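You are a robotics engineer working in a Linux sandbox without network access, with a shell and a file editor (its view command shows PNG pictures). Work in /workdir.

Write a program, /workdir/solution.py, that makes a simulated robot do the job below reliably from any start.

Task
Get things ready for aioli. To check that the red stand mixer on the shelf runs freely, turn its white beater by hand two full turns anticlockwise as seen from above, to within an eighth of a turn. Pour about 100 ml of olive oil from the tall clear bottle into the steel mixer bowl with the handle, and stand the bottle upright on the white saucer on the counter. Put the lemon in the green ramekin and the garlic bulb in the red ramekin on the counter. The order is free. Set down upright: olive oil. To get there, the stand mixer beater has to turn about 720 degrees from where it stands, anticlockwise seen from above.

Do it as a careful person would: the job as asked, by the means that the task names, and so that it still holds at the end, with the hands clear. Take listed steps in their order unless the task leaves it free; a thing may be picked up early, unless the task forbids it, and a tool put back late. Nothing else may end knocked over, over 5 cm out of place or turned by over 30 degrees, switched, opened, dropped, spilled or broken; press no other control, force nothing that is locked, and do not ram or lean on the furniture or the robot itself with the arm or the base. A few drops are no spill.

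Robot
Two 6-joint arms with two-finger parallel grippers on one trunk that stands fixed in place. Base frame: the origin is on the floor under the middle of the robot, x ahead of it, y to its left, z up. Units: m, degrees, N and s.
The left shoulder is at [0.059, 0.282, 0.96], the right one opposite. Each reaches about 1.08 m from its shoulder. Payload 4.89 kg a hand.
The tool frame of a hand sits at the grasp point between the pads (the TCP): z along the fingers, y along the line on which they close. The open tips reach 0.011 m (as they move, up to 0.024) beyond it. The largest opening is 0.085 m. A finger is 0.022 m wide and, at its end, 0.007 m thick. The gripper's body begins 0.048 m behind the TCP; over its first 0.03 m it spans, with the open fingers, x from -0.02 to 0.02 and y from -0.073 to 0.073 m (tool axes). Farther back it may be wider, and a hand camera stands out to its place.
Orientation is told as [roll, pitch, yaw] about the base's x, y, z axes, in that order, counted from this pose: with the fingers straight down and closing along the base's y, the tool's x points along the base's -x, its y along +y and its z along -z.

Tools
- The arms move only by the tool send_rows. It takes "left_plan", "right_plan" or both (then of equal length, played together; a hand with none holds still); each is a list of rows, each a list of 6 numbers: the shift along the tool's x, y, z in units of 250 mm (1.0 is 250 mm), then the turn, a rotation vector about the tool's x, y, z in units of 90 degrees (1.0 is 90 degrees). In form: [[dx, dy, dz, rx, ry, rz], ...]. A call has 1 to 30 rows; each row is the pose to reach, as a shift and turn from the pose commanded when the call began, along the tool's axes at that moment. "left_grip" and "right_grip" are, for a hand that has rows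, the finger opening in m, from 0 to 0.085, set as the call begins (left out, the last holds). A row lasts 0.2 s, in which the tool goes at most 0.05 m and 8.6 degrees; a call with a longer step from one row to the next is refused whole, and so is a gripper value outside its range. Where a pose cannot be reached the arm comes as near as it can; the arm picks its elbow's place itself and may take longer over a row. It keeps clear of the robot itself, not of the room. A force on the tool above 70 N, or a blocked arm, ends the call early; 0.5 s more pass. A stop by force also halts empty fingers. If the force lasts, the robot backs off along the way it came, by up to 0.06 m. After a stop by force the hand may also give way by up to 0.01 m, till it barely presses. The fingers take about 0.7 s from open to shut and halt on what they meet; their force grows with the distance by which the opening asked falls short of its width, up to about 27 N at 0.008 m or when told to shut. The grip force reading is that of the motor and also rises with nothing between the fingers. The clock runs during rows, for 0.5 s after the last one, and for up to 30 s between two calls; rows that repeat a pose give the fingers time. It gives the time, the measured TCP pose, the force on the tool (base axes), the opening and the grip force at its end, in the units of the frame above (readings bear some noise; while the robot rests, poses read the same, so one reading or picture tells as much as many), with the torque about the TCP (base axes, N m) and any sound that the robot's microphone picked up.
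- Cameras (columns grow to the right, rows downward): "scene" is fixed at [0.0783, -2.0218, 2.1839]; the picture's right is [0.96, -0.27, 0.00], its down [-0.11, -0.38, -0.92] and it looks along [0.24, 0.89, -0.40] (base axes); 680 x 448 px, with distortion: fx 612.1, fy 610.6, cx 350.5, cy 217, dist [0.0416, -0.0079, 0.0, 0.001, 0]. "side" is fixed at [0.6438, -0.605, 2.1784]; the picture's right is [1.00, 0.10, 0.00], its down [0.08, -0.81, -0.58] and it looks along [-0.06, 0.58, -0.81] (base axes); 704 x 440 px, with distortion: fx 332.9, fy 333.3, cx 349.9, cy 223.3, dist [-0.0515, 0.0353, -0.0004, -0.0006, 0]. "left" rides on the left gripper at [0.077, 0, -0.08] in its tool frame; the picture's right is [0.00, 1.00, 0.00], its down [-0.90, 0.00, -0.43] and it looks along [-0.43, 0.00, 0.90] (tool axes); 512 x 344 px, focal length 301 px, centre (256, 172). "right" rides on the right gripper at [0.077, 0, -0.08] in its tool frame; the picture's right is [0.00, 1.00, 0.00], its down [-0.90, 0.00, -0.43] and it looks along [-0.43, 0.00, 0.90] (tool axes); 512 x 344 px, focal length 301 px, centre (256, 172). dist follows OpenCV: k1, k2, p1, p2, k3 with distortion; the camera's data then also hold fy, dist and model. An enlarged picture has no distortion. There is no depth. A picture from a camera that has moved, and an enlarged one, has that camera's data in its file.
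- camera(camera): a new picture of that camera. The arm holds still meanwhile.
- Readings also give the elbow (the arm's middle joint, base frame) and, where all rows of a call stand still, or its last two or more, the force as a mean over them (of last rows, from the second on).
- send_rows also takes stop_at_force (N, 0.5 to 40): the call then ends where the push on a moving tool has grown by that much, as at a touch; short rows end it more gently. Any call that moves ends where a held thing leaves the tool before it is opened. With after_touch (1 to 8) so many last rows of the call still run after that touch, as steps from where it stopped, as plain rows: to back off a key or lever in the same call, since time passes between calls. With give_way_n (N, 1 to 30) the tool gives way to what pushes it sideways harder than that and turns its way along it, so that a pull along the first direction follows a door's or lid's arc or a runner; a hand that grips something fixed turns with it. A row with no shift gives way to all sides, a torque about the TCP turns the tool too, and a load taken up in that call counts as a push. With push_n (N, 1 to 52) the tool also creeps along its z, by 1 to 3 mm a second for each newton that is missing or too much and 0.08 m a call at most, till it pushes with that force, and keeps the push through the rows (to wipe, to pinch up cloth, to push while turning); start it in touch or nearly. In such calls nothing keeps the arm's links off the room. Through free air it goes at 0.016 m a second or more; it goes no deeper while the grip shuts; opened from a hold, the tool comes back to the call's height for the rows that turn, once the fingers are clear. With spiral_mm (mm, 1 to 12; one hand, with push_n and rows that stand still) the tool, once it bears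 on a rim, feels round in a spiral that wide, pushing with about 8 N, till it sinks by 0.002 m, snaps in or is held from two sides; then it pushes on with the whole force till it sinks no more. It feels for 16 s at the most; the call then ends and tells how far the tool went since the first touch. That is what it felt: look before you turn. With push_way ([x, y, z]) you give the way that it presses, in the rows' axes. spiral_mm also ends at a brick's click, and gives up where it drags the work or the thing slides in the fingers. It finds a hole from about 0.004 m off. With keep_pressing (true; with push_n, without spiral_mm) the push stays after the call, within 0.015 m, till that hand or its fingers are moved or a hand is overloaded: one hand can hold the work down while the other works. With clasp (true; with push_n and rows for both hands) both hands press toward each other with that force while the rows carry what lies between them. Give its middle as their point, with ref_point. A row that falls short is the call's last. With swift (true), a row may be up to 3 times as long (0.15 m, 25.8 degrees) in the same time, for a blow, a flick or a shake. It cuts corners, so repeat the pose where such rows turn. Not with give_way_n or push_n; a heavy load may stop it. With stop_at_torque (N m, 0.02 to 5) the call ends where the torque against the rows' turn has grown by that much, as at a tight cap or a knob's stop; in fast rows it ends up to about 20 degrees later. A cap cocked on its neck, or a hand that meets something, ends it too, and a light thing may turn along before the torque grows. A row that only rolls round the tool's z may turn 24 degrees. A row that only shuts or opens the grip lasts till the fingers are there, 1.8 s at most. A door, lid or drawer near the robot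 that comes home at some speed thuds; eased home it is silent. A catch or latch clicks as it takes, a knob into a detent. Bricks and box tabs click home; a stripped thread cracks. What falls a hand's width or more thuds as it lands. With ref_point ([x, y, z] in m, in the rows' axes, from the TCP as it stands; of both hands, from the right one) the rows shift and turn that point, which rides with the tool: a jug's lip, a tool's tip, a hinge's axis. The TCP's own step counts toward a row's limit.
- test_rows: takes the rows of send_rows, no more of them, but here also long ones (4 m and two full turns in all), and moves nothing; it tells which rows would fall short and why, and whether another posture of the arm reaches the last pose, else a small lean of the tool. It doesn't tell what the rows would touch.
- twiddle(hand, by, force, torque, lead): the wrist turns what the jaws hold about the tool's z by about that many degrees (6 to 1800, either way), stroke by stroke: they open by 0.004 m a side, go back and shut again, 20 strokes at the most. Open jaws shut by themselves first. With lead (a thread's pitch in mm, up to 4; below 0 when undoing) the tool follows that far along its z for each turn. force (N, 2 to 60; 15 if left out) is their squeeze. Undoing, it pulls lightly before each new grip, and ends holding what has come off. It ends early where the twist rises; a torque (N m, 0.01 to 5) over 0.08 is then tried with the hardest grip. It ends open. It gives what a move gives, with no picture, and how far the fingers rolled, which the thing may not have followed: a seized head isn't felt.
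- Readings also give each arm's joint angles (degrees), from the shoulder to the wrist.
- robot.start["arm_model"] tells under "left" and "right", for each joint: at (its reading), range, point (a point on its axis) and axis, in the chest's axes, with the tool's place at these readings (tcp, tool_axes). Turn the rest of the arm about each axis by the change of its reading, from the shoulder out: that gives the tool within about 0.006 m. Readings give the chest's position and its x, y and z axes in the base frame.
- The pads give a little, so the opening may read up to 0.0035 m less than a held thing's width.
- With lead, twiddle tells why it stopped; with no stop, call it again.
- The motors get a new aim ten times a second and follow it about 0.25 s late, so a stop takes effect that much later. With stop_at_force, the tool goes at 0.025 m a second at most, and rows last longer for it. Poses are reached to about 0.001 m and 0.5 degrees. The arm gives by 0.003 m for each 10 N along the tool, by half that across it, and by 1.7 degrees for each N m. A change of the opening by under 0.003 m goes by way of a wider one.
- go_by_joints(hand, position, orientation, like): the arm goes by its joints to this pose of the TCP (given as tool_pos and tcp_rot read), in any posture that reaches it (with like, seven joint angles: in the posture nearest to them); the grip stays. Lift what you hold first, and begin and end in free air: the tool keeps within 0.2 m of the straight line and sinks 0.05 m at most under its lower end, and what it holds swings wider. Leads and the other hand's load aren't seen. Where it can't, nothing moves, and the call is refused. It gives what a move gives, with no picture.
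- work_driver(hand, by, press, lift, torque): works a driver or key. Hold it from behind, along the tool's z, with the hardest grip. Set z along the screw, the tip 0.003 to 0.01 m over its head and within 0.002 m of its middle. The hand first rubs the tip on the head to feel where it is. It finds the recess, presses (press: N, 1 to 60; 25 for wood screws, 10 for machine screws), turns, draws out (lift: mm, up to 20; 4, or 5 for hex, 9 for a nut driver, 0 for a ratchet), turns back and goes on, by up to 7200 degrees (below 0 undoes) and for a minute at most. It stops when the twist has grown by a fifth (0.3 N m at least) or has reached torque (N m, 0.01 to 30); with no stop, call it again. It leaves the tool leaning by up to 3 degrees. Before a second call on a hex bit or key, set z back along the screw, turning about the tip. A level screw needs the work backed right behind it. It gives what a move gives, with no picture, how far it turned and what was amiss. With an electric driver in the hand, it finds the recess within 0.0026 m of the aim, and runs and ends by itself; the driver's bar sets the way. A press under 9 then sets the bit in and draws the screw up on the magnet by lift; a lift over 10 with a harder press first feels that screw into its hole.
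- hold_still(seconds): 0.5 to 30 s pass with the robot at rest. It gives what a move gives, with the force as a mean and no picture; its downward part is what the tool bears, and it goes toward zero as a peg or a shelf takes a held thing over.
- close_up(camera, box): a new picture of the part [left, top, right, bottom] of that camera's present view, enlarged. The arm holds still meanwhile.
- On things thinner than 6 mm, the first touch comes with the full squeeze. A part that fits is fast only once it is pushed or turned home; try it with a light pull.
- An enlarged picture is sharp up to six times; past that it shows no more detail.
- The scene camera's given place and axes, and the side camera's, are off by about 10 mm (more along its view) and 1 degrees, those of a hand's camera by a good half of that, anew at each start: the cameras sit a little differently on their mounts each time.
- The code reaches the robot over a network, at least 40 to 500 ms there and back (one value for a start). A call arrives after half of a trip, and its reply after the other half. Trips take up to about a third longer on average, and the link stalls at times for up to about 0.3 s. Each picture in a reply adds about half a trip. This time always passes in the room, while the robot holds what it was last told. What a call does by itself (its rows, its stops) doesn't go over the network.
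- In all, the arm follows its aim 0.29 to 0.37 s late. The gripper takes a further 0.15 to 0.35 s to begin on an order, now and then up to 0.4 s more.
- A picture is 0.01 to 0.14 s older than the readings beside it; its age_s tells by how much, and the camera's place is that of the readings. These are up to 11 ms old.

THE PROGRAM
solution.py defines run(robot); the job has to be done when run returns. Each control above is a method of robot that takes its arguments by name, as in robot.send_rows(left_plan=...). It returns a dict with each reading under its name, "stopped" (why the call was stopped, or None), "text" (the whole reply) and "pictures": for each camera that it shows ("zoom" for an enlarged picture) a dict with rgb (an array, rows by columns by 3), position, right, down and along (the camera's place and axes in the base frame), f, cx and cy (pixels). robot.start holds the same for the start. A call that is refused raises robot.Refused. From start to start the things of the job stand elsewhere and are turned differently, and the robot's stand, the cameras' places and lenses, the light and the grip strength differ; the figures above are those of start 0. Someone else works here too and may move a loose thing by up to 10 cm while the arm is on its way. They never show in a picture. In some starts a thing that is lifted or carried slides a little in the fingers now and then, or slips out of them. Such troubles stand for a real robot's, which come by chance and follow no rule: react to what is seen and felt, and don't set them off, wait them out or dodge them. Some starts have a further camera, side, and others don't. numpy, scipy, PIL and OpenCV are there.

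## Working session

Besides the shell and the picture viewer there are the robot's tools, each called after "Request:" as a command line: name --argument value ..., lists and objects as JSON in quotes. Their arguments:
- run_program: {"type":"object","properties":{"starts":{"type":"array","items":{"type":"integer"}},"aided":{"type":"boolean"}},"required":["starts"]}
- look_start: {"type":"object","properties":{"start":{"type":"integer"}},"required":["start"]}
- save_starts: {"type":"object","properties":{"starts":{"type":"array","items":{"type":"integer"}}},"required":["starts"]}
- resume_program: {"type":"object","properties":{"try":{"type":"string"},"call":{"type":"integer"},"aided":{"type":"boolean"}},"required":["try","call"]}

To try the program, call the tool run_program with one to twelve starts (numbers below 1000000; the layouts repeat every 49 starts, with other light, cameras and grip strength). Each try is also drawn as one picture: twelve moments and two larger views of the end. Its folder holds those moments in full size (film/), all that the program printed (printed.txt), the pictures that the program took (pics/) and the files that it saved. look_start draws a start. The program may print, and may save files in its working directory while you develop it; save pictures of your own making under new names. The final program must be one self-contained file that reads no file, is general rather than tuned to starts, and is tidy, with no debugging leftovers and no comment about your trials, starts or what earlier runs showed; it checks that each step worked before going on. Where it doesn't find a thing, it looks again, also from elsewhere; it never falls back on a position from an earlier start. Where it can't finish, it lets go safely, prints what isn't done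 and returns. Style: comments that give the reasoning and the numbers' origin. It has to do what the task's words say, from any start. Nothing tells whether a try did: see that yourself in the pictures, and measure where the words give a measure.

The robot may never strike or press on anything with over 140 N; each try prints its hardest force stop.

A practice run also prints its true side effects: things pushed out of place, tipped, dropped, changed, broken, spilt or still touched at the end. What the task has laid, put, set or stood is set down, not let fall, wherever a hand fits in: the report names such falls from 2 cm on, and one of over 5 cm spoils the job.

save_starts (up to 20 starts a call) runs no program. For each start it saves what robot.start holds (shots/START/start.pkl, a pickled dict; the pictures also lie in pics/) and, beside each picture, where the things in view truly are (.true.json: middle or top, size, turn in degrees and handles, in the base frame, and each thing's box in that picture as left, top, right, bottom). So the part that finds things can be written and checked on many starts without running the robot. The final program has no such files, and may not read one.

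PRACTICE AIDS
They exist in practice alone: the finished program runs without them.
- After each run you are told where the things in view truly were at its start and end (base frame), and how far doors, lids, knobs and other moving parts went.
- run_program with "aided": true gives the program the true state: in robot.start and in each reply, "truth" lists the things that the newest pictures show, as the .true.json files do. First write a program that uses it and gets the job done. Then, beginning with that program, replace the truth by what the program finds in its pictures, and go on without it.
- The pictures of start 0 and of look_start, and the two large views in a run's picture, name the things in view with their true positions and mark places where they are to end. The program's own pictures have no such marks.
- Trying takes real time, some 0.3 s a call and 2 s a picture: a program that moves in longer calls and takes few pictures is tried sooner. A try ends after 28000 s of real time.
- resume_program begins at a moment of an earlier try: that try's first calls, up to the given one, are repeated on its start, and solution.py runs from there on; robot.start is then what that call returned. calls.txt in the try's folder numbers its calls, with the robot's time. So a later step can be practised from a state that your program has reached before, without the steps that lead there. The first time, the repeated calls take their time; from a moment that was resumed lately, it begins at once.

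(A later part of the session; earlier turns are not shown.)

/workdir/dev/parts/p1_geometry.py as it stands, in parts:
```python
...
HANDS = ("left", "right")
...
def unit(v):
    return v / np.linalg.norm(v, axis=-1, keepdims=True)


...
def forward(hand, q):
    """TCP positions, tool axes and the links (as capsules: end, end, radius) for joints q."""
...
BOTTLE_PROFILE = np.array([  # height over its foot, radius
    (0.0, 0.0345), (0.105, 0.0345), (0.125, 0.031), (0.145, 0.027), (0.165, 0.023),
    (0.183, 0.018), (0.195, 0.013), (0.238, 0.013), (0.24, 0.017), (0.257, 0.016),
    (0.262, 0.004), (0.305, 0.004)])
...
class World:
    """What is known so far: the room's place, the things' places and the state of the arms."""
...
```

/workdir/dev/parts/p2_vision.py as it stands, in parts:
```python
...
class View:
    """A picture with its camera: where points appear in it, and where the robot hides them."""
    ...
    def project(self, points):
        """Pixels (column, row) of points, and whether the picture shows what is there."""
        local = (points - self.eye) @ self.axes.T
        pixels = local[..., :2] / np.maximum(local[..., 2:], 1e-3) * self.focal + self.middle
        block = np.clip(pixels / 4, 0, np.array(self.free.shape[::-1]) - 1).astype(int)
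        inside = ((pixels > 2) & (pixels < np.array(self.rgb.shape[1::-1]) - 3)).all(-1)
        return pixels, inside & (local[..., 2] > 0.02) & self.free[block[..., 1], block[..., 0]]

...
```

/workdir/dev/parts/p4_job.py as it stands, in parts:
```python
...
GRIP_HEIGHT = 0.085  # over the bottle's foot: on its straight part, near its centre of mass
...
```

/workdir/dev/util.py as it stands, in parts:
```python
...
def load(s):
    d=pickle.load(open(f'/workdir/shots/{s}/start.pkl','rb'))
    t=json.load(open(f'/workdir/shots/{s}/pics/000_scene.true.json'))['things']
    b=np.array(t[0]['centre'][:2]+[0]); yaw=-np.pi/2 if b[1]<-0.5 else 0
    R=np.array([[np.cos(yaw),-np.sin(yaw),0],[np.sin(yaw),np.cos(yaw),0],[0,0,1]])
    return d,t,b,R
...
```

Request:
run_program --starts '[14,9,104,114,117,119,120,122,123,125,126,127]'

```text
start 14: the program ran to its end; ended at 584 s after 158 calls; force stops 0; side effects: none; picture: runs/018_start14/film.png
truly, at the start (base frame, m): stand mixer beater middle [0.8, 0.27, 1.526], turned to 0.0 degrees (shut 0.0, open 180.0); olive oil bottle middle [0.461, 0.186, 1.022], turned -161.0 degrees; mixer bowl middle [0.562, 0.446, 0.945], turned 141.0 degrees; saucer middle [0.51, -0.08, 0.882], turned -90.0 degrees; lemon middle [0.486, -0.39, 0.898], turned 72.0 degrees; ramekin middle [0.678, -0.021, 0.896], turned 14.0 degrees; garlic bulb middle [0.509, 0.073, 0.896], turned 138.0 degrees; ramekin middle [0.962, -0.037, 0.896], turned -151.0 degrees; drinking water tap spout middle [0.71, 0.135, 1.039], turned to 0.0 degrees (shut 0.0, open 60.0); mixer plug middle [0.781, 0.476, 1.416], turned 90.0 degrees; paper towel roll middle [0.85, 0.387, 1.019], turned -90.0 degrees; dinner plate middle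 [0.89, -0.25, 1.409], turned -90.0 degrees; dinner plate middle [0.89, -0.251, 1.423], turned -90.0 degrees; drinking water tap lever middle [0.754, 0.075, 0.939], turned to 0.0 degrees (shut 0.0, open 40.0); dinner plate middle [0.89, -0.249, 1.438], turned -90.0 degrees; dinner plate middle [0.89, -0.25, 1.452], turned -90.0 degrees
truly, at the end (base frame, m): stand mixer beater middle [0.8, 0.27, 1.526], turned to 721.9 degrees (shut 0.0, open 180.0); olive oil bottle middle [0.497, -0.073, 1.036], turned 160.0 degrees; mixer bowl middle [0.562, 0.446, 0.945], turned 141.0 degrees; saucer middle [0.51, -0.08, 0.882], turned -90.0 degrees; lemon middle [0.683, -0.019, 0.917], turned 43.0 degrees; ramekin middle [0.678, -0.021, 0.896], turned 14.0 degrees; garlic bulb middle [0.971, -0.032, 0.904], turned 89.0 degrees; ramekin middle [0.962, -0.037, 0.896], turned -151.0 degrees
truly, parts that move: stand mixer beater turns from 0 (shut) to 180 (open) degrees: 0 at the start, 0 to 721.9 on the way, 721.9 at the end; drinking water tap spout turns from 0 (shut) to 60 (open) degrees: 0 at the start, 0 to 0 on the way, 0 at the end; drinking water tap lever turns from 0 (shut) to 40 (open) degrees: 0 at the start, 0 to 0 on the way, 0 at the end; mixer tap spout turns from 0 (shut) to 60 (open) degrees: 0 at the start, 0 to 0 on the way, 0 at the end; stand mixer head turns from 0 (shut) to 50 (open) degrees: -0 at the start, -0 to -0 on the way, -0 at the end; stand mixer speed dial turns from 0 (shut) to 120 (open) degrees: 0 at the start, 0 to 0 on the way, 0 at the end; corner cupboard drawer slides from 0 (shut) to 470 (open) mm: 0 at the start, 0 to 0 on the way, 0 at the end
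Done: the beater has turned 721 degrees
Done: the lemon is in the green ramekin
Done: the garlic is in the red ramekin
Done: 105 ml of oil are in the bowl, and the bottle stands on the saucer

start 9: the program ran to its end; ended at 566 s after 150 calls; force stops 0; side effects: none; picture: runs/018_start9/film.png
truly, at the start (base frame, m): stand mixer beater middle [0.65, 0.62, 1.526], turned to 0.0 degrees (shut 0.0, open 180.0); olive oil bottle middle [0.346, 0.585, 1.022], turned 177.0 degrees; mixer bowl middle [0.434, 0.781, 0.945], turned -149.0 degrees; saucer middle [0.308, 0.278, 0.882], turned 81.0 degrees; lemon middle [0.336, -0.129, 0.898], turned 24.0 degrees; ramekin middle [0.523, 0.288, 0.896], turned -30.0 degrees; garlic bulb middle [0.37, 0.484, 0.896], turned -82.0 degrees; ramekin middle [0.67, 0.403, 0.896], turned -65.0 degrees; drinking water tap spout middle [0.56, 0.485, 1.039], turned to 0.0 degrees (shut 0.0, open 60.0); mixer tap spout middle [0.774, -0.17, 1.14], turned to 0.0 degrees (shut 0.0, open 60.0); salad plate middle [0.74, -0.175, 1.409], turned -90.0 degrees; salad plate middle [0.74, -0.176, 1.423], turned -90.0 degrees; salad plate middle [0.74, -0.174, 1.438], turned -90.0 degrees; soup plate middle [0.74, -0.44, 1.41], turned -90.0 degrees; salad plate middle [0.74, -0.175, 1.452], turned -90.0 degrees; drinking water tap lever middle [0.604, 0.425, 0.939], turned to 0.0 degrees (shut 0.0, open 40.0)
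truly, at the end (base frame, m): stand mixer beater middle [0.65, 0.62, 1.526], turned to 724.6 degrees (shut 0.0, open 180.0); olive oil bottle middle [0.307, 0.271, 1.036], turned 96.0 degrees; mixer bowl middle [0.434, 0.781, 0.945], turned -149.0 degrees; saucer middle [0.308, 0.278, 0.882], turned 81.0 degrees; lemon middle [0.518, 0.288, 0.909], turned 65.0 degrees; ramekin middle [0.523, 0.288, 0.896], turned -30.0 degrees; garlic bulb middle [0.671, 0.407, 0.904], turned -116.0 degrees; ramekin middle [0.67, 0.403, 0.896], turned -65.0 degrees; drinking water tap spout middle [0.56, 0.485, 1.039], turned to 0.0 degrees (shut 0.0, open 60.0); salad plate middle [0.74, -0.175, 1.409], turned -90.0 degrees; salad plate middle [0.74, -0.176, 1.423], turned -90.0 degrees; salad plate middle [0.74, -0.174, 1.438], turned -90.0 degrees
truly, parts that move: stand mixer beater turns from 0 (shut) to 180 (open) degrees: 0 at the start, 0 to 724.6 on the way, 724.6 at the end; drinking water tap spout turns from 0 (shut) to 60 (open) degrees: 0 at the start, 0 to 0 on the way, 0 at the end; mixer tap spout turns from 0 (shut) to 60 (open) degrees: 0 at the start, 0 to 0 on the way, 0 at the end; drinking water tap lever turns from 0 (shut) to 40 (open) degrees: 0 at the start, 0 to 0 on the way, 0 at the end; stand mixer head turns from 0 (shut) to 50 (open) degrees: -0 at the start, -0 to -0 on the way, -0 at the end; stand mixer speed dial turns from 0 (shut) to 120 (open) degrees: 0 at the start, 0 to 0 on the way, 0 at the end; corner cupboard drawer slides from 0 (shut) to 470 (open) mm: 0 at the start, 0 to 0 on the way, 0 at the end
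Done: the beater has turned 725 degrees
Done: the lemon is in the green ramekin
Done: the garlic is in the red ramekin
Done: 107 ml of oil are in the bowl, and the bottle stands on the saucer

start 104: the program ran to its end; ended at 550 s after 158 calls; force stops 0; side effects: none; picture: runs/018_start104/film.png
truly, at the start (base frame, m): stand mixer beater middle [0.8, 0.27, 1.526], turned to 0.0 degrees (shut 0.0, open 180.0); olive oil bottle middle [0.445, 0.233, 1.022], turned 16.0 degrees; mixer bowl middle [0.595, 0.441, 0.945], turned 112.0 degrees; saucer middle [0.478, -0.093, 0.882], turned 134.0 degrees; lemon middle [0.486, -0.516, 0.898], turned 15.0 degrees; ramekin middle [0.661, -0.14, 0.896], turned 1.0 degrees; garlic bulb middle [0.495, 0.139, 0.896], turned -58.0 degrees; ramekin middle [0.816, -0.125, 0.896], turned -160.0 degrees; drinking water tap spout middle [0.71, 0.135, 1.039], turned to 0.0 degrees (shut 0.0, open 60.0); mixer plug middle [0.781, 0.476, 1.416], turned 90.0 degrees; paper towel roll middle [0.85, 0.387, 1.019], turned -90.0 degrees; dinner plate middle [0.89, -0.25, 1.409], turned -90.0 degrees; dinner plate middle [0.89, -0.251, 1.423], turned -90.0 degrees; drinking water tap lever middle [0.754, 0.075, 0.939], turned to 0.0 degrees (shut 0.0, open 40.0); dinner plate middle [0.89, -0.249, 1.438], turned -90.0 degrees; dinner plate middle [0.89, -0.25, 1.452], turned -90.0 degrees
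truly, at the end (base frame, m): stand mixer beater middle [0.8, 0.27, 1.526], turned to 722.8 degrees (shut 0.0, open 180.0); olive oil bottle middle [0.477, -0.094, 1.036], turned -34.0 degrees; mixer bowl middle [0.595, 0.441, 0.945], turned 112.0 degrees; saucer middle [0.478, -0.093, 0.882], turned 134.0 degrees; lemon middle [0.661, -0.14, 0.908], turned 135.0 degrees; ramekin middle [0.661, -0.14, 0.896], turned 1.0 degrees; garlic bulb middle [0.816, -0.124, 0.904], turned -99.0 degrees; ramekin middle [0.816, -0.125, 0.896], turned -160.0 degrees
truly, parts that move: stand mixer beater turns from 0 (shut) to 180 (open) degrees: 0 at the start, 0 to 722.8 on the way, 722.8 at the end; drinking water tap spout turns from 0 (shut) to 60 (open) degrees: 0 at the start, 0 to 0 on the way, 0 at the end; drinking water tap lever turns from 0 (shut) to 40 (open) degrees: 0 at the start, 0 to 0 on the way, 0 at the end; stand mixer head turns from 0 (shut) to 50 (open) degrees: -0 at the start, -0 to -0 on the way, -0 at the end; stand mixer speed dial turns from 0 (shut) to 120 (open) degrees: 0 at the start, 0 to 0 on the way, 0 at the end; mixer tap spout turns from 0 (shut) to 60 (open) degrees: 0 at the start, 0 to 0 on the way, 0 at the end; corner cupboard drawer slides from 0 (shut) to 470 (open) mm: 0 at the start, 0 to 0 on the way, 0 at the end
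Done: the beater has turned 722 degrees
Done: the lemon is in the green ramekin
Done: the garlic is in the red ramekin
Done: 104 ml of oil are in the bowl, and the bottle stands on the saucer

start 114: the program ran to its end; ended at 561 s after 151 calls; force stops 0; side effects: none; picture: runs/018_start114/film.png
truly, at the start (base frame, m): stand mixer beater middle [0.8, 0.27, 1.526], turned to 0.0 degrees (shut 0.0, open 180.0); olive oil bottle middle [0.474, 0.177, 1.022], turned 90.0 degrees; mixer bowl middle [0.553, 0.422, 0.945], turned 163.0 degrees; saucer middle [0.51, -0.08, 0.882], turned -90.0 degrees; lemon middle [0.418, -0.228, 0.898], turned -10.0 degrees; ramekin middle [0.697, -0.024, 0.896], turned -171.0 degrees; garlic bulb middle [0.484, 0.056, 0.896], turned 166.0 degrees; ramekin middle [0.87, 0.083, 0.896], turned -91.0 degrees; drinking water tap spout middle [0.71, 0.135, 1.039], turned to 0.0 degrees (shut 0.0, open 60.0); mixer plug middle [0.781, 0.476, 1.416], turned 90.0 degrees; paper towel roll middle [0.85, 0.387, 1.019], turned -90.0 degrees; dinner plate middle [0.89, -0.25, 1.409], turned -90.0 degrees; dinner plate middle [0.89, -0.251, 1.423], turned -90.0 degrees; drinking water tap lever middle [0.754, 0.075, 0.939], turned to 0.0 degrees (shut 0.0, open 40.0); dinner plate middle [0.89, -0.249, 1.438], turned -90.0 degrees; dinner plate middle [0.89, -0.25, 1.452], turned -90.0 degrees
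truly, at the end (base frame, m): stand mixer beater middle [0.8, 0.27, 1.526], turned to 725.6 degrees (shut 0.0, open 180.0); olive oil bottle middle [0.506, -0.082, 1.036], turned 81.0 degrees; mixer bowl middle [0.553, 0.422, 0.945], turned 163.0 degrees; saucer middle [0.51, -0.08, 0.882], turned -90.0 degrees; lemon middle [0.696, -0.018, 0.918], turned 75.0 degrees; ramekin middle [0.697, -0.024, 0.896], turned -171.0 degrees; garlic bulb middle [0.869, 0.079, 0.904], turned 127.0 degrees; ramekin middle [0.87, 0.083, 0.896], turned -91.0 degrees
truly, parts that move: stand mixer beater turns from 0 (shut) to 180 (open) degrees: 0 at the start, 0 to 725.6 on the way, 725.6 at the end; drinking water tap spout turns from 0 (shut) to 60 (open) degrees: 0 at the start, 0 to 0 on the way, 0 at the end; drinking water tap lever turns from 0 (shut) to 40 (open) degrees: 0 at the start, 0 to 0 on the way, 0 at the end; stand mixer head turns from 0 (shut) to 50 (open) degrees: -0 at the start, -0 to -0 on the way, -0 at the end; stand mixer speed dial turns from 0 (shut) to 120 (open) degrees: 0 at the start, 0 to 0 on the way, 0 at the end; corner cupboard drawer slides from 0 (shut) to 470 (open) mm: 0 at the start, 0 to 0 on the way, 0 at the end
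Done: the beater has turned 725 degrees
Done: the lemon is in the green ramekin
Done: the garlic is in the red ramekin
Done: 108 ml of oil are in the bowl, and the bottle stands on the saucer

start 117: the program ran to its end; ended at 526 s after 152 calls; force stops 0; side effects: none; picture: runs/018_start117/film.png
truly, at the start (base frame, m): stand mixer beater middle [0.8, 0.27, 1.526], turned to 0.0 degrees (shut 0.0, open 180.0); olive oil bottle middle [0.46, 0.22, 1.022], turned -90.0 degrees; mixer bowl middle [0.555, 0.44, 0.945], turned 93.0 degrees; saucer middle [0.525, -0.085, 0.882], turned 101.0 degrees; lemon middle [0.436, -0.322, 0.898], turned 16.0 degrees; ramekin middle [0.69, -0.08, 0.896], turned -90.0 degrees; garlic bulb middle [0.514, 0.094, 0.896], turned 109.0 degrees; ramekin middle [0.856, 0.145, 0.896], turned -85.0 degrees; drinking water tap spout middle [0.71, 0.135, 1.039], turned to 0.0 degrees (shut 0.0, open 60.0); mixer plug middle [0.781, 0.476, 1.416], turned 90.0 degrees; paper towel roll middle [0.85, 0.387, 1.019], turned -90.0 degrees; dinner plate middle [0.89, -0.25, 1.409], turned -90.0 degrees; dinner plate middle [0.89, -0.251, 1.423], turned -90.0 degrees; drinking water tap lever middle [0.754, 0.075, 0.939], turned to 0.0 degrees (shut 0.0, open 40.0); dinner plate middle [0.89, -0.249, 1.438], turned -90.0 degrees; dinner plate middle [0.89, -0.25, 1.452], turned -90.0 degrees
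truly, at the end (base frame, m): stand mixer beater middle [0.8, 0.27, 1.526], turned to 719.8 degrees (shut 0.0, open 180.0); olive oil bottle middle [0.515, -0.085, 1.036], turned -105.0 degrees; mixer bowl middle [0.555, 0.44, 0.945], turned 93.0 degrees; saucer middle [0.525, -0.085, 0.882], turned 101.0 degrees; lemon middle [0.689, -0.078, 0.913], turned 83.0 degrees; ramekin middle [0.69, -0.08, 0.896], turned -90.0 degrees; garlic bulb middle [0.852, 0.151, 0.91], turned 174.0 degrees; ramekin middle [0.856, 0.145, 0.896], turned -85.0 degrees
truly, parts that move: stand mixer beater turns from 0 (shut) to 180 (open) degrees: 0 at the start, 0 to 719.8 on the way, 719.8 at the end; drinking water tap spout turns from 0 (shut) to 60 (open) degrees: 0 at the start, 0 to 0 on the way, 0 at the end; drinking water tap lever turns from 0 (shut) to 40 (open) degrees: 0 at the start, 0 to 0 on the way, 0 at the end; stand mixer head turns from 0 (shut) to 50 (open) degrees: -0 at the start, -0 to -0 on the way, -0 at the end; stand mixer speed dial turns from 0 (shut) to 120 (open) degrees: 0 at the start, 0 to 0 on the way, 0 at the end; corner cupboard drawer slides from 0 (shut) to 470 (open) mm: 0 at the start, 0 to 0 on the way, 0 at the end
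Done: the beater has turned 720 degrees
Done: the lemon is in the green ramekin
Done: the garlic is in the red ramekin
Done: 96 ml of oil are in the bowl, and the bottle stands on the saucer

start 119: the program ran to its end; ended at 530 s after 145 calls; force stops 0; side effects: none; picture: runs/018_start119/film.png
truly, at the start (base frame, m): stand mixer beater middle [0.85, 0.32, 1.526], turned to 0.0 degrees (shut 0.0, open 180.0); olive oil bottle middle [0.499, 0.323, 1.022], turned -173.0 degrees; mixer bowl middle [0.685, 0.477, 0.945], turned 76.0 degrees; saucer middle [0.505, -0.005, 0.882], turned -174.0 degrees; lemon middle [0.526, -0.386, 0.898], turned 3.0 degrees; ramekin middle [0.713, -0.017, 0.896], turned 178.0 degrees; garlic bulb middle [0.471, 0.177, 0.896], turned 139.0 degrees; ramekin middle [0.976, 0.002, 0.896], turned -175.0 degrees; drinking water tap spout middle [0.76, 0.185, 1.039], turned to 0.0 degrees (shut 0.0, open 60.0); drinking water tap lever middle [0.804, 0.125, 0.939], turned to 0.0 degrees (shut 0.0, open 40.0); mixer plug middle [0.831, 0.526, 1.416], turned 90.0 degrees
truly, at the end (base frame, m): stand mixer beater middle [0.85, 0.32, 1.526], turned to 731.6 degrees (shut 0.0, open 180.0); olive oil bottle middle [0.498, -0.006, 1.036], turned 151.0 degrees; mixer bowl middle [0.685, 0.477, 0.945], turned 76.0 degrees; saucer middle [0.505, -0.005, 0.882], turned -174.0 degrees; lemon middle [0.708, -0.017, 0.915], turned 33.0 degrees; ramekin middle [0.713, -0.017, 0.896], turned 178.0 degrees; garlic bulb middle [0.984, 0.004, 0.91], turned 54.0 degrees; ramekin middle [0.976, 0.002, 0.896], turned -175.0 degrees
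truly, parts that move: stand mixer beater turns from 0 (shut) to 180 (open) degrees: 0 at the start, 0 to 731.6 on the way, 731.6 at the end; drinking water tap spout turns from 0 (shut) to 60 (open) degrees: 0 at the start, 0 to 0 on the way, 0 at the end; drinking water tap lever turns from 0 (shut) to 40 (open) degrees: 0 at the start, 0 to 0 on the way, 0 at the end; mixer tap spout turns from 0 (shut) to 60 (open) degrees: 0 at the start, 0 to 0 on the way, 0 at the end; stand mixer head turns from 0 (shut) to 50 (open) degrees: -0 at the start, -0 to -0 on the way, -0 at the end; stand mixer speed dial turns from 0 (shut) to 120 (open) degrees: 0 at the start, 0 to 0 on the way, 0 at the end; corner cupboard drawer slides from 0 (shut) to 470 (open) mm: 0 at the start, 0 to 0 on the way, 0 at the end
Done: the beater has turned 729 degrees
Done: the lemon is in the green ramekin
Done: the garlic is in the red ramekin
Done: 107 ml of oil are in the bowl, and the bottle stands on the saucer

start 120: the program ran to its end; ended at 515 s after 149 calls; force stops 0; side effects: none; picture: runs/018_start120/film.png
truly, at the start (base frame, m): stand mixer beater middle [0.75, 0.32, 1.526], turned to 0.0 degrees (shut 0.0, open 180.0); olive oil bottle middle [0.458, 0.28, 1.022], turned -6.0 degrees; mixer bowl middle [0.553, 0.448, 0.945], turned 3.0 degrees; saucer middle [0.62, -0.014, 0.882], turned -175.0 degrees; lemon middle [0.412, -0.36, 0.898], turned -145.0 degrees; ramekin middle [0.799, 0.05, 0.896], turned -169.0 degrees; garlic bulb middle [0.472, 0.13, 0.896], turned 45.0 degrees; ramekin middle [0.96, 0.03, 0.896], turned -95.0 degrees; drinking water tap spout middle [0.66, 0.185, 1.039], turned to 0.0 degrees (shut 0.0, open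 60.0); dinner plate middle [0.84, -0.2, 1.409], turned -90.0 degrees; drinking water tap lever middle [0.704, 0.125, 0.939], turned to 0.0 degrees (shut 0.0, open 40.0); mixer plug middle [0.731, 0.526, 1.416], turned 90.0 degrees; dinner plate middle [0.84, -0.201, 1.423], turned -90.0 degrees; paper towel roll middle [0.8, 0.437, 1.019], turned -90.0 degrees; dinner plate middle [0.84, -0.199, 1.438], turned -90.0 degrees; dinner plate middle [0.84, -0.2, 1.452], turned -90.0 degrees
truly, at the end (base frame, m): stand mixer beater middle [0.75, 0.32, 1.526], turned to 721.4 degrees (shut 0.0, open 180.0); olive oil bottle middle [0.62, -0.015, 1.036], turned -9.0 degrees; mixer bowl middle [0.553, 0.448, 0.945], turned 3.0 degrees; saucer middle [0.62, -0.014, 0.882], turned -175.0 degrees; lemon middle [0.805, 0.047, 0.914], turned -160.0 degrees; ramekin middle [0.799, 0.05, 0.896], turned -169.0 degrees; garlic bulb middle [0.967, 0.032, 0.911], turned 56.0 degrees; ramekin middle [0.96, 0.03, 0.896], turned -95.0 degrees; drinking water tap spout middle [0.66, 0.185, 1.039], turned to 0.0 degrees (shut 0.0, open 60.0)
truly, parts that move: stand mixer beater turns from 0 (shut) to 180 (open) degrees: 0 at the start, 0 to 721.4 on the way, 721.4 at the end; drinking water tap spout turns from 0 (shut) to 60 (open) degrees: 0 at the start, 0 to 0 on the way, 0 at the end; drinking water tap lever turns from 0 (shut) to 40 (open) degrees: 0 at the start, 0 to 0 on the way, 0 at the end; stand mixer head turns from 0 (shut) to 50 (open) degrees: -0 at the start, -0 to -0 on the way, -0 at the end; stand mixer speed dial turns from 0 (shut) to 120 (open) degrees: 0 at the start, 0 to 0 on the way, 0 at the end; corner cupboard drawer slides from 0 (shut) to 470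 (open) mm: 0 at the start, 0 to 0 on the way, 0 at the end
Done: the beater has turned 721 degrees
Done: the lemon is in the green ramekin
Done: the garlic is in the red ramekin
Done: 101 ml of oil are in the bowl, and the bottle stands on the saucer

start 122: the program ran to its end; ended at 531 s after 154 calls; force stops 0; side effects: none; picture: runs/018_start122/film.png
truly, at the start (base frame, m): stand mixer beater middle [0.85, 0.32, 1.526], turned to 0.0 degrees (shut 0.0, open 180.0); olive oil bottle middle [0.51, 0.27, 1.022], turned -90.0 degrees; mixer bowl middle [0.606, 0.462, 0.945], turned -9.0 degrees; saucer middle [0.635, -0.04, 0.882], turned 87.0 degrees; lemon middle [0.465, -0.043, 0.898], turned 100.0 degrees; ramekin middle [0.797, -0.101, 0.896], turned 0.0 degrees; garlic bulb middle [0.474, 0.16, 0.896], turned 39.0 degrees; ramekin middle [1.001, 0.074, 0.896], turned -88.0 degrees; drinking water tap spout middle [0.76, 0.185, 1.039], turned to 0.0 degrees (shut 0.0, open 60.0); drinking water tap lever middle [0.804, 0.125, 0.939], turned to 0.0 degrees (shut 0.0, open 40.0); mixer plug middle [0.831, 0.526, 1.416], turned 90.0 degrees
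truly, at the end (base frame, m): stand mixer beater middle [0.85, 0.32, 1.526], turned to 724.0 degrees (shut 0.0, open 180.0); olive oil bottle middle [0.636, -0.041, 1.036], turned -134.0 degrees; mixer bowl middle [0.606, 0.462, 0.945], turned -9.0 degrees; saucer middle [0.635, -0.04, 0.882], turned 87.0 degrees; lemon middle [0.8, -0.096, 0.915], turned -153.0 degrees; ramekin middle [0.797, -0.101, 0.896], turned 1.0 degrees; garlic bulb middle [1.009, 0.074, 0.91], turned -57.0 degrees; ramekin middle [1.001, 0.074, 0.896], turned -88.0 degrees
truly, parts that move: stand mixer beater turns from 0 (shut) to 180 (open) degrees: 0 at the start, 0 to 724 on the way, 724 at the end; drinking water tap spout turns from 0 (shut) to 60 (open) degrees: 0 at the start, 0 to 0 on the way, 0 at the end; drinking water tap lever turns from 0 (shut) to 40 (open) degrees: 0 at the start, 0 to 0 on the way, 0 at the end; mixer tap spout turns from 0 (shut) to 60 (open) degrees: 0 at the start, 0 to 0 on the way, 0 at the end; stand mixer head turns from 0 (shut) to 50 (open) degrees: -0 at the start, -0 to -0 on the way, -0 at the end; stand mixer speed dial turns from 0 (shut) to 120 (open) degrees: 0 at the start, 0 to 0 on the way, 0 at the end; corner cupboard drawer slides from 0 (shut) to 470 (open) mm: 0 at the start, 0 to 0 on the way, 0 at the end
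Done: the beater has turned 723 degrees
Done: the lemon is in the green ramekin
Done: the garlic is in the red ramekin
Done: 103 ml of oil are in the bowl, and the bottle stands on the saucer

start 123: the program ran to its end; ended at 497 s after 149 calls; force stops 0; side effects: none; picture: runs/018_start123/film.png
truly, at the start (base frame, m): stand mixer beater middle [0.85, 0.27, 1.526], turned to 0.0 degrees (shut 0.0, open 180.0); olive oil bottle middle [0.504, 0.188, 1.022], turned -148.0 degrees; mixer bowl middle [0.575, 0.414, 0.945], turned -128.0 degrees; saucer middle [0.523, -0.044, 0.882], turned 89.0 degrees; lemon middle [0.489, -0.317, 0.898], turned 99.0 degrees; ramekin middle [0.727, -0.142, 0.896], turned -50.0 degrees; garlic bulb middle [0.51, 0.09, 0.896], turned -90.0 degrees; ramekin middle [0.922, -0.087, 0.896], turned -109.0 degrees; drinking water tap spout middle [0.76, 0.135, 1.039], turned to 0.0 degrees (shut 0.0, open 60.0); mixer plug middle [0.831, 0.476, 1.416], turned 90.0 degrees
truly, at the end (base frame, m): stand mixer beater middle [0.85, 0.27, 1.526], turned to 721.6 degrees (shut 0.0, open 180.0); olive oil bottle middle [0.522, -0.043, 1.036], turned -168.0 degrees; mixer bowl middle [0.575, 0.414, 0.945], turned -128.0 degrees; saucer middle [0.523, -0.044, 0.882], turned 88.0 degrees; lemon middle [0.726, -0.14, 0.909], turned 33.0 degrees; ramekin middle [0.727, -0.142, 0.896], turned -50.0 degrees; garlic bulb middle [0.921, -0.088, 0.904], turned -151.0 degrees; ramekin middle [0.922, -0.087, 0.896], turned -109.0 degrees
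truly, parts that move: stand mixer beater turns from 0 (shut) to 180 (open) degrees: 0 at the start, 0 to 721.6 on the way, 721.6 at the end; drinking water tap spout turns from 0 (shut) to 60 (open) degrees: 0 at the start, 0 to 0 on the way, 0 at the end; stand mixer head turns from 0 (shut) to 50 (open) degrees: -0 at the start, -0 to -0 on the way, -0 at the end; stand mixer speed dial turns from 0 (shut) to 120 (open) degrees: 0 at the start, 0 to 0 on the way, 0 at the end; drinking water tap lever turns from 0 (shut) to 40 (open) degrees: 0 at the start, 0 to 0 on the way, 0 at the end; mixer tap spout turns from 0 (shut) to 60 (open) degrees: 0 at the start, 0 to 0 on the way, 0 at the end; corner cupboard drawer slides from 0 (shut) to 470 (open) mm: 0 at the start, 0 to 0 on the way, 0 at the end
Done: the beater has turned 723 degrees
Done: the lemon is in the green ramekin
Done: the garlic is in the red ramekin
Done: 101 ml of oil are in the bowl, and the bottle stands on the saucer

start 125: the program ran to its end; ended at 574 s after 152 calls; force stops 0; side effects: none; picture: runs/018_start125/film.png
truly, at the start (base frame, m): stand mixer beater middle [0.75, 0.27, 1.526], turned to 0.0 degrees (shut 0.0, open 180.0); olive oil bottle middle [0.447, 0.203, 1.022], turned 20.0 degrees; mixer bowl middle [0.427, 0.412, 0.945], turned -100.0 degrees; saucer middle [0.42, -0.071, 0.882], turned -170.0 degrees; lemon middle [0.395, -0.334, 0.898], turned 56.0 degrees; ramekin middle [0.759, -0.139, 0.896], turned -42.0 degrees; garlic bulb middle [0.429, 0.082, 0.896], turned -31.0 degrees; ramekin middle [0.941, 0.106, 0.896], turned 169.0 degrees; drinking water tap spout middle [0.66, 0.135, 1.039], turned to 0.0 degrees (shut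 0.0, open 60.0); mixer plug middle [0.731, 0.476, 1.416], turned 90.0 degrees; paper towel roll middle [0.8, 0.387, 1.019], turned -90.0 degrees; dinner plate middle [0.84, -0.25, 1.409], turned -90.0 degrees; dinner plate middle [0.84, -0.251, 1.423], turned -90.0 degrees; dinner plate middle [0.84, -0.249, 1.438], turned -90.0 degrees; dinner plate middle [0.84, -0.25, 1.452], turned -90.0 degrees; dinner plate middle [0.84, -0.251, 1.466], turned -90.0 degrees
truly, at the end (base frame, m): stand mixer beater middle [0.75, 0.27, 1.526], turned to 722.1 degrees (shut 0.0, open 180.0); olive oil bottle middle [0.418, -0.072, 1.036], turned -25.0 degrees; mixer bowl middle [0.427, 0.412, 0.945], turned -100.0 degrees; saucer middle [0.42, -0.071, 0.882], turned -170.0 degrees; lemon middle [0.759, -0.14, 0.909], turned 30.0 degrees; ramekin middle [0.759, -0.139, 0.896], turned -42.0 degrees; garlic bulb middle [0.947, 0.104, 0.909], turned -99.0 degrees; ramekin middle [0.941, 0.106, 0.896], turned 169.0 degrees; drinking water tap spout middle [0.66, 0.135, 1.039], turned to 0.0 degrees (shut 0.0, open 60.0)
truly, parts that move: stand mixer beater turns from 0 (shut) to 180 (open) degrees: 0 at the start, 0 to 722.1 on the way, 722.1 at the end; drinking water tap spout turns from 0 (shut) to 60 (open) degrees: 0 at the start, 0 to 0 on the way, 0 at the end; drinking water tap lever turns from 0 (shut) to 40 (open) degrees: 0 at the start, 0 to 0 on the way, 0 at the end; mixer tap spout turns from 0 (shut) to 60 (open) degrees: 0 at the start, 0 to 0 on the way, 0 at the end; stand mixer head turns from 0 (shut) to 50 (open) degrees: -0 at the start, -0 to -0 on the way, -0 at the end; stand mixer speed dial turns from 0 (shut) to 120 (open) degrees: 0 at the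 start, 0 to 0 on the way, 0 at the end; tap lever turns from 0 (shut) to 40 (open) degrees: 0 at the start, 0 to 0 on the way, 0 at the end; corner cupboard drawer slides from 0 (shut) to 470 (open) mm: 0 at the start, 0 to 0 on the way, 0 at the end
Done: the beater has turned 721 degrees
Done: the lemon is in the green ramekin
Done: the garlic is in the red ramekin
Done: 106 ml of oil are in the bowl, and the bottle stands on the saucer

start 126: the program ran to its end; ended at 556 s after 148 calls; force stops 0; side effects: none; picture: runs/018_start126/film.png
truly, at the start (base frame, m): stand mixer beater middle [0.8, 0.27, 1.526], turned to 0.0 degrees (shut 0.0, open 180.0); olive oil bottle middle [0.511, 0.182, 1.022], turned 6.0 degrees; mixer bowl middle [0.506, 0.435, 0.945], turned 52.0 degrees; saucer middle [0.51, -0.08, 0.882], turned -90.0 degrees; lemon middle [0.463, -0.362, 0.898], turned -142.0 degrees; ramekin middle [0.672, -0.142, 0.896], turned -111.0 degrees; garlic bulb middle [0.521, 0.064, 0.896], turned 119.0 degrees; ramekin middle [0.99, 0.049, 0.896], turned 154.0 degrees; drinking water tap spout middle [0.71, 0.135, 1.039], turned to 0.0 degrees (shut 0.0, open 60.0); mixer plug middle [0.781, 0.476, 1.416], turned 90.0 degrees; paper towel roll middle [0.85, 0.387, 1.019], turned -90.0 degrees; dinner plate middle [0.89, -0.25, 1.409], turned -90.0 degrees; dinner plate middle [0.89, -0.251, 1.423], turned -90.0 degrees; drinking water tap lever middle [0.754, 0.075, 0.939], turned to 0.0 degrees (shut 0.0, open 40.0); dinner plate middle [0.89, -0.249, 1.438], turned -90.0 degrees; dinner plate middle [0.89, -0.25, 1.452], turned -90.0 degrees
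truly, at the end (base frame, m): stand mixer beater middle [0.8, 0.27, 1.526], turned to 727.2 degrees (shut 0.0, open 180.0); olive oil bottle middle [0.512, -0.077, 1.036], turned -45.0 degrees; mixer bowl middle [0.506, 0.435, 0.945], turned 52.0 degrees; saucer middle [0.51, -0.08, 0.882], turned -90.0 degrees; lemon middle [0.675, -0.141, 0.914], turned -134.0 degrees; ramekin middle [0.672, -0.142, 0.896], turned -111.0 degrees; garlic bulb middle [0.996, 0.053, 0.911], turned 76.0 degrees; ramekin middle [0.99, 0.049, 0.896], turned 154.0 degrees
truly, parts that move: stand mixer beater turns from 0 (shut) to 180 (open) degrees: 0 at the start, 0 to 727.2 on the way, 727.2 at the end; drinking water tap spout turns from 0 (shut) to 60 (open) degrees: 0 at the start, 0 to 0 on the way, 0 at the end; drinking water tap lever turns from 0 (shut) to 40 (open) degrees: 0 at the start, 0 to 0 on the way, 0 at the end; stand mixer head turns from 0 (shut) to 50 (open) degrees: -0 at the start, -0 to -0 on the way, -0 at the end; stand mixer speed dial turns from 0 (shut) to 120 (open) degrees: 0 at the start, 0 to 0 on the way, 0 at the end; mixer tap spout turns from 0 (shut) to 60 (open) degrees: 0 at the start, 0 to 0 on the way, 0 at the end; corner cupboard drawer slides from 0 (shut) to 470 (open) mm: 0 at the start, 0 to 0 on the way, 0 at the end
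Done: the beater has turned 727 degrees
Done: the lemon is in the green ramekin
Done: the garlic is in the red ramekin
Done: 103 ml of oil are in the bowl, and the bottle stands on the saucer

start 127: the program ran to its end; ended at 841 s after 256 calls; force stops 0; side effects: oil bottle tipped; picture: runs/018_start127/film.png
truly, at the start (base frame, m): stand mixer beater middle [0.85, 0.32, 1.526], turned to 0.0 degrees (shut 0.0, open 180.0); olive oil bottle middle [0.47, 0.31, 1.022], turned 70.0 degrees; mixer bowl middle [0.68, 0.481, 0.945], turned 82.0 degrees; saucer middle [0.533, 0.001, 0.882], turned -83.0 degrees; lemon middle [0.551, -0.291, 0.898], turned -107.0 degrees; ramekin middle [0.886, 0.05, 0.896], turned 141.0 degrees; garlic bulb middle [0.473, 0.198, 0.896], turned 65.0 degrees; ramekin middle [0.898, 0.181, 0.896], turned -177.0 degrees; drinking water tap spout middle [0.76, 0.185, 1.039], turned to 0.0 degrees (shut 0.0, open 60.0); drinking water tap lever middle [0.804, 0.125, 0.939], turned to 0.0 degrees (shut 0.0, open 40.0); mixer plug middle [0.831, 0.526, 1.416], turned 90.0 degrees
truly, at the end (base frame, m): stand mixer beater middle [0.85, 0.32, 1.526], turned to 723.6 degrees (shut 0.0, open 180.0); olive oil bottle middle [0.767, -0.308, 0.703], turned 72.0 degrees; mixer bowl middle [0.677, 0.48, 0.945], turned 76.0 degrees; saucer middle [0.537, -0.056, 0.882], turned -78.0 degrees; lemon middle [0.892, 0.049, 0.915], turned -145.0 degrees; ramekin middle [0.886, 0.05, 0.896], turned 141.0 degrees; garlic bulb middle [0.902, 0.185, 0.904], turned -1.0 degrees; ramekin middle [0.898, 0.181, 0.896], turned -177.0 degrees
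truly, parts that move: stand mixer beater turns from 0 (shut) to 180 (open) degrees: 0 at the start, 0 to 723.6 on the way, 723.6 at the end; drinking water tap spout turns from 0 (shut) to 60 (open) degrees: 0 at the start, 0 to 0 on the way, 0 at the end; drinking water tap lever turns from 0 (shut) to 40 (open) degrees: 0 at the start, 0 to 0 on the way, 0 at the end; mixer tap spout turns from 0 (shut) to 60 (open) degrees: 0 at the start, 0 to 0 on the way, 0 at the end; stand mixer head turns from 0 (shut) to 50 (open) degrees: -0 at the start, -0 to -0 on the way, -0 at the end; stand mixer speed dial turns from 0 (shut) to 120 (open) degrees: 0 at the start, 0 to 0 on the way, 0 at the end; corner cupboard drawer slides from 0 (shut) to 470 (open) mm: 0 at the start, 0 to 0 on the way, 0 at the end
Done: the beater has turned 723 degrees
Done: the lemon is in the green ramekin
Done: the garlic is in the red ramekin
Trouble while trying to pour the oil and stand the bottle on the saucer: the bottle is nowhere to be seen on the counter
Trouble while trying to pour the oil and stand the bottle on the saucer: the bottle is nowhere to be seen on the counter
Trouble while trying to pour the oil and stand the bottle on the saucer: the bottle is nowhere to be seen on the counter
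Trouble while trying to pour the oil and stand the bottle on the saucer: the bottle is nowhere to be seen on the counter
Not done: pour the oil and stand the bottle on the saucer
```

```bash
cd /workdir; grep -n "take ('.*bottle" -B8 -A34 runs/018_start127/log.txt | cut -c1-220 | head -70; grep -h "take" runs/018_*/log.txt | awk '{print $5,$6,$8,$9}' | sort | tr '\n' ' '
```

```text
60-348s c109 p31   find saucer 1 9 0.51 [ 0.531 -0.001  0.87  -3.048] err -1
61-348s c109 p31   find saucer 1 489 0.51 [ 0.531 -0.001  0.87   0.202] err -1
62-352s c111 p32   find bowl 1 9 0.69 [0.674 0.463 0.87  2.   ] err -1
63-352s c111 p32   find bowl 1 489 0.69 [0.674 0.463 0.87  2.   ] err -1
64-358s c115 p34   find bottle 2 9 0.68 [0.467 0.309 0.87  0.283] err -1
65-358s c115 p34   find bottle 2 489 0.68 [0.467 0.309 0.87  0.024] err -1
66-365s c117 p35   find bottle 1 9 0.57 [ 0.47   0.311  0.87  -0.798] err -1
67-365s c117 p35   find bottle 1 489 0.57 [ 0.47   0.311  0.87  -0.798] err -1
68:373s c120 p35 take ('left', 'bottle', True, 0.0654, 42.7)
69-406s c122 p35 weigh (array([ 0.  ,  6.63, 30.  ]), np.float64(3.8), 0.0654)
70-419s c126 p36   find bowl 1 9 0.64 [0.677 0.466 0.87  0.588] err -1
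71-419s c126 p36   find bowl 1 489 0.64 [0.677 0.466 0.87  0.588] err -1
72-434s c129 p36 weigh (array([4.  , 6.09, 5.  ]), np.float64(4.61), 0.0654)
73-439s c130 p36 weigh (array([9.6 , 5.63, 5.  ]), np.float64(6.46), 0.0654)
74-474s c132 p36 weigh (array([12.7 ,  6.07, 30.  ]), np.float64(4.8), 0.0654)
75-484s c134 p36 weigh (array([16.7,  5.1,  5. ]), np.float64(5.82), 0.0654)
76-504s c136 p36 weigh (array([19.8 ,  5.73, 15.  ]), np.float64(5.25), 0.0654)
77-516s c140 p37   find saucer 1 9 0.54 [ 0.537 -0.04   0.87   0.182] err -1
78-516s c140 p37   find saucer 1 489 0.84 [ 0.529 -0.055  0.87  -0.833] err -1
79-524s c144 p38   find saucer 1 9 0.82 [ 0.529 -0.056  0.87  -2.314] err -1
80-524s c144 p38   find saucer 1 489 0.82 [ 0.529 -0.056  0.87   1.428] err -1
81-530s c146 p38 stopped stopped in row 4 (left hand): the force on the tool changed by as much as was asked; the commanded p
82-533s c147 p38 SOUND ['heard: thud']
83-533s c147 p38 release ('left', array([ 0.528, -0.054,  0.974]), array([ 0.758, -0.534, -0.375]))
84-551s c154 p40   find bottle 2 9 0.01 [ 0.518 -0.068  0.883  0.309] err -1
85-551s c154 p40   find bottle 2 489 0.17 [ 0.584 -0.169  0.883 -0.253] err -1
86-551s c154 p40 recognise ('bottle', False)
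87-557s c156 p41   find bottle 2 9 0.07 [ 0.528 -0.078  0.883  2.409] err -1
88-557s c156 p41   find bottle 2 489 0.19 [ 0.625 -0.147  0.883 -1.801] err -1
89-557s c156 p41 recognise ('bottle', False)
90-567s c159 p42   find bottle 2 9 0.11 [ 0.529 -0.075  0.883  0.16 ] err -1
91-567s c159 p42   find bottle 2 489 0.26 [ 0.618 -0.148  0.883 -0.34 ] err -1
92-567s c159 p42 recognise ('bottle', False)
93-607s c175 p49   find bottle 7 7876 0.29 [ 1.098 -0.168  0.87   0.44 ] err -1
94-615s c177 p50   find bottle 1 9 0.26 [ 1.134 -0.165  0.87  -0.221] err -1
95-615s c177 p50   find bottle 1 281 0.26 [ 1.134 -0.165  0.87  -0.221] err -1
96-615s c177 p50 recognise ('bottle', False)
97-615s c177 p50 let_go 
98-619s c179 p51   find saucer 1 9 0.83 [ 0.536 -0.055  0.87  -1.953] err -1
99-619s c179 p51   find saucer 1 489 0.83 [ 0.536 -0.055  0.87   0.407] err -1
100-626s c182 p52   find bowl 1 9 0.69 [0.67  0.46  0.87  1.616] err -1
101-626s c182 p52   find bowl 1 489 0.69 [0.67  0.46  0.87  1.616] err -1
102-675s c201 p59   find bottle 7 7871 0.35 [ 1.01   0.359  0.87  -0.588] err -1
('left', 'bottle', 0.0649, 37.2) ('left', 'bottle', 0.0654, 42.7) ('left', 'bottle', 0.0656, 35.4) ('left', 'bottle', 0.0664, 23.7) ('left', 'bottle', 0.0673, 22.4) ('left', 'bottle', 0.0677, 41.3) ('left', 'garlic', 0.0549, 12.6) ('left', 'garlic', 0.0557, 21.8) ('left', 'lemon', 0.0551, 9.0) ('right', 'bottle', 0.0656, 23.9) ('right', 'bottle', 0.0657, 32.7) ('right', 'bottle', 0.0663, 22.6) ('right', 'bottle', 0.0671, 37.8) ('right', 'bottle', 0.0673, 20.6) ('right', 'bottle', 0.0677, 22.5) ('right', 'garlic', 0.0542, 14.3) ('right', 'garlic', 0.0542, 7.5) ('right', 'garlic', 0.0546, 17.1) ('right', 'garlic', 0.0546, 9.5) ('right', 'garlic', 0.0547, 9.9) ('right', 'garlic', 0.0551, 11.7) ('right',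 'garlic', 0.0558, 12.3) ('right', 'garlic', 0.056, 11.4) ('right', 'garlic', 0.056, 12.2) ('right', 'garlic', 0.0561, 18.7) ('right', 'lemon', 0.0541, 15.3) ('right', 'lemon', 0.0551, 10.9) ('right', 'lemon', 0.0552, 10.8) ('right', 'lemon', 0.0553, 10.3) ('right', 'lemon', 0.0555, 7.1) ('right', 'lemon', 0.0555, 7.7) ('right', 'lemon', 0.0555, 9.6) ('right', 'lemon', 0.0556, 8.8) ('right', 'lemon', 0.0556, 8.8) ('right', 'lemon', 0.0561, 7.2) ('right', 'lemon', 0.0562, 7.2) 
```

View /workdir/runs/018_start127/film.png

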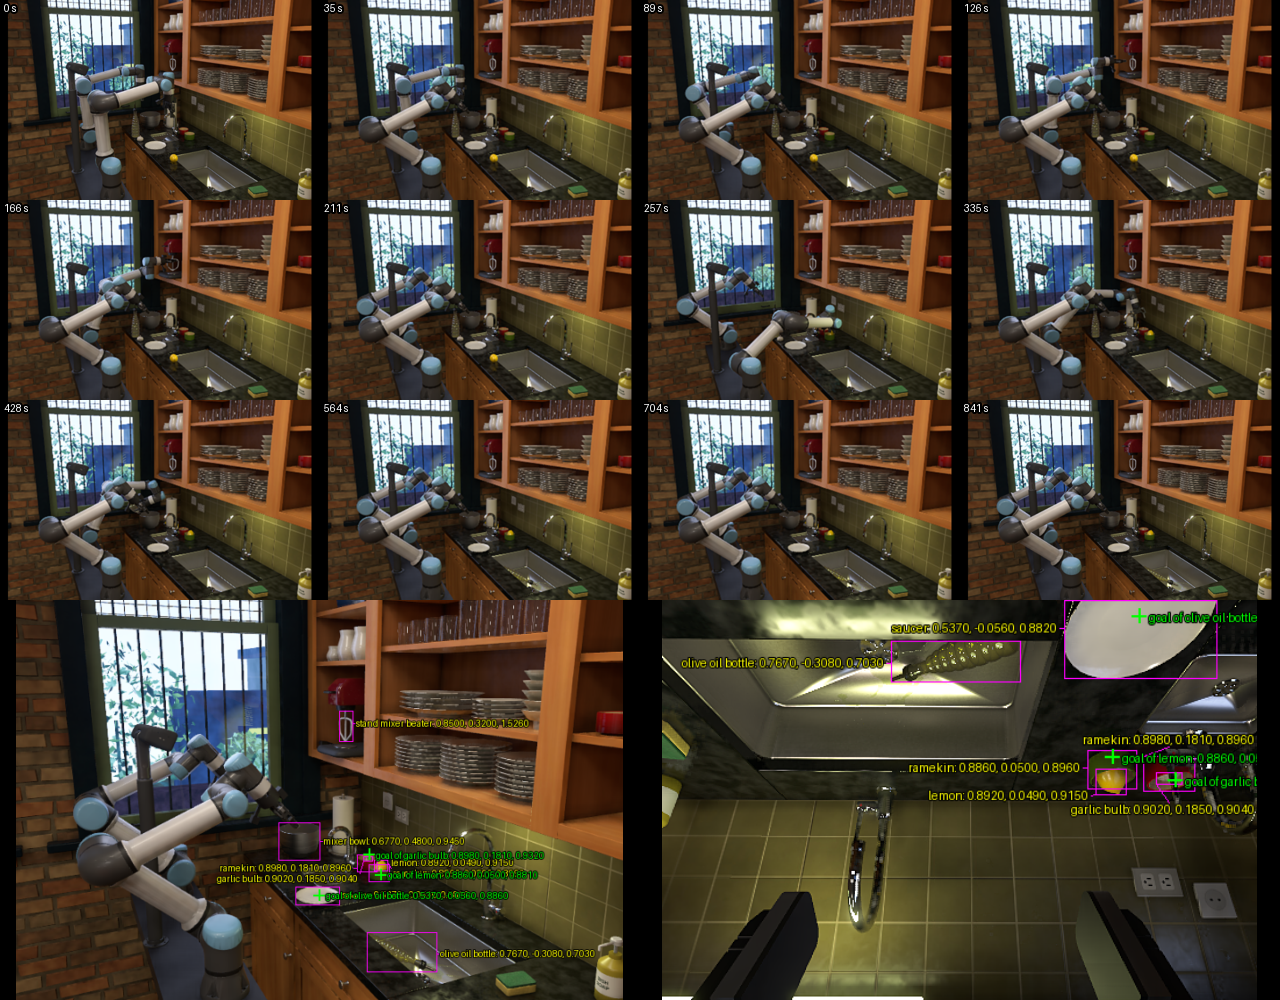

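```bash
cd /workdir/dev; export OMP_NUM_THREADS=1; cat > held.py <<'EOF'
import sys,pickle,numpy as np
exec(open('/workdir/dev/parts/p1_geometry.py').read()+open('/workdir/dev/parts/p2_vision.py').read()+open('/workdir/dev/parts/p3_driver.py').read()+open('/workdir/dev/parts/p4_job.py').read())
np.set_printoptions(precision=3,suppress=True,linewidth=200)
ims=[]
for run_ in sys.argv[1:]:
    D=pickle.load(open(f'/workdir/runs/{run_}/views.pkl','rb')); W=World(); W.mounts=D['mounts']
    for i,e in enumerate(D['log']):
        hs=[h for h in HANDS if e['load'][h] is not None and len(e['load'][h])>3]
        if not hs: continue
        h=hs[0]; W.opening,W.joints,W.load=e['opening'],e['joints'],e['load']; v=View(e['pic'],W,e['hand'])
        p,a,_=forward(h,e['joints'][h]); b=e['load'][h]; ax=a@unit(b[-1,:3]-b[0,:3]); foot=p-GRIP_HEIGHT*ax
        print(run_,i,h,p,ax,a[:,1],np.degrees(e['joints'][h]))
        im=(255*(v.rgb/255)**.7).astype('u1').copy()
        for hh,r in BOTTLE_PROFILE:
            c=foot+hh*ax; s=unit(np.cross(ax,c-v.eye))
            for k in(-1,1):
                px,_=v.project(c+k*r*s); cv2.circle(im,tuple(int(x) for x in px),2,(255,0,0),-1)
        ims.append(im[:,:,::-1])
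while len(ims)%3: ims.append(0*ims[0])
cv2.imwrite('/tmp/a.png',np.vstack([np.hstack(ims[i:i+3]) for i in range(0,len(ims),3)]))
EOF
python3 - 018_start127 018_start119 018_start14 018_start9 < held.py; sed -n 119,149p ../runs/018_start127/calls.txt | tr '\n' ';'
```

```text
018_start127 36 left [0.507 0.382 1.084] [0.735 0.361 0.574] [-0.676  0.324  0.662] [  7.2  10.6  91.4  70.4 129.   72.3]
018_start127 37 left [0.53  0.001 1.039] [-0.002  0.     1.   ] [0.339 0.941 0.   ] [ 34.8  20.2 125.1 212.7 103.9   5.7]
018_start127 38 left [ 0.528 -0.054  1.037] [ 0.001 -0.001  1.   ] [ 0.576  0.818 -0.   ] [ 33.   22.1 122.2 212.2  88.   -0.8]
018_start119 33 left [0.514 0.375 1.083] [0.736 0.357 0.576] [-0.676  0.323  0.662] [  7.9  11.9  89.9  69.8 128.9  73. ]
018_start119 34 left [ 0.5   -0.006  1.037] [-0.001 -0.001  1.   ] [0.26  0.966 0.001] [ 40.6  20.1 125.3 211.3 113.6  10.1]
018_start14 35 left [0.414 0.35  1.084] [0.721 0.382 0.578] [-0.631  0.018  0.775] [ 12.3  12.1  92.6  48.5 125.7  98.3]
018_start14 36 left [ 0.507 -0.08   1.037] [-0.007 -0.001  1.   ] [0.576 0.818 0.005] [ 37.5  23.1 120.9 212.3  92.3   0.6]
018_start9 34 left [0.39  0.617 1.084] [0.279 0.769 0.575] [ 0.197  0.541 -0.818] [ -85.4   -4.8  115.9   45.5   42.4 -103.1]
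018_start9 35 left [0.309 0.277 1.038] [0.002 0.001 1.   ] [ 0.94  -0.341 -0.001] [ -34.1  -17.7  126.7   53.3   59.1 -160.6]
119 370.1 s send_rows;120 372.7 s send_rows;121 374.9 s send_rows;122 405.5 s hold_still;123 407.5 s send_rows;124 413.7 s send_rows;125 418.6 s send_rows;126 418.7 s camera;127 423.8 s send_rows;128 428.0 s send_rows;129 433.6 s hold_still;130 439.2 s hold_still;131 443.4 s send_rows;132 474.0 s hold_still;133 478.3 s send_rows;134 483.9 s hold_still;135 488.1 s send_rows;136 503.7 s hold_still;137 510.5 s send_rows;138 512.9 s send_rows;139 515.8 s send_rows;140 515.9 s camera;141 518.8 s send_rows;142 521.1 s send_rows;143 523.9 s send_rows;144 524.0 s camera;145 526.9 s send_rows;146 530.5 s send_rows;147 533.0 s send_rows;148 535.8 s send_rows;149 540.7 s send_rows;
```

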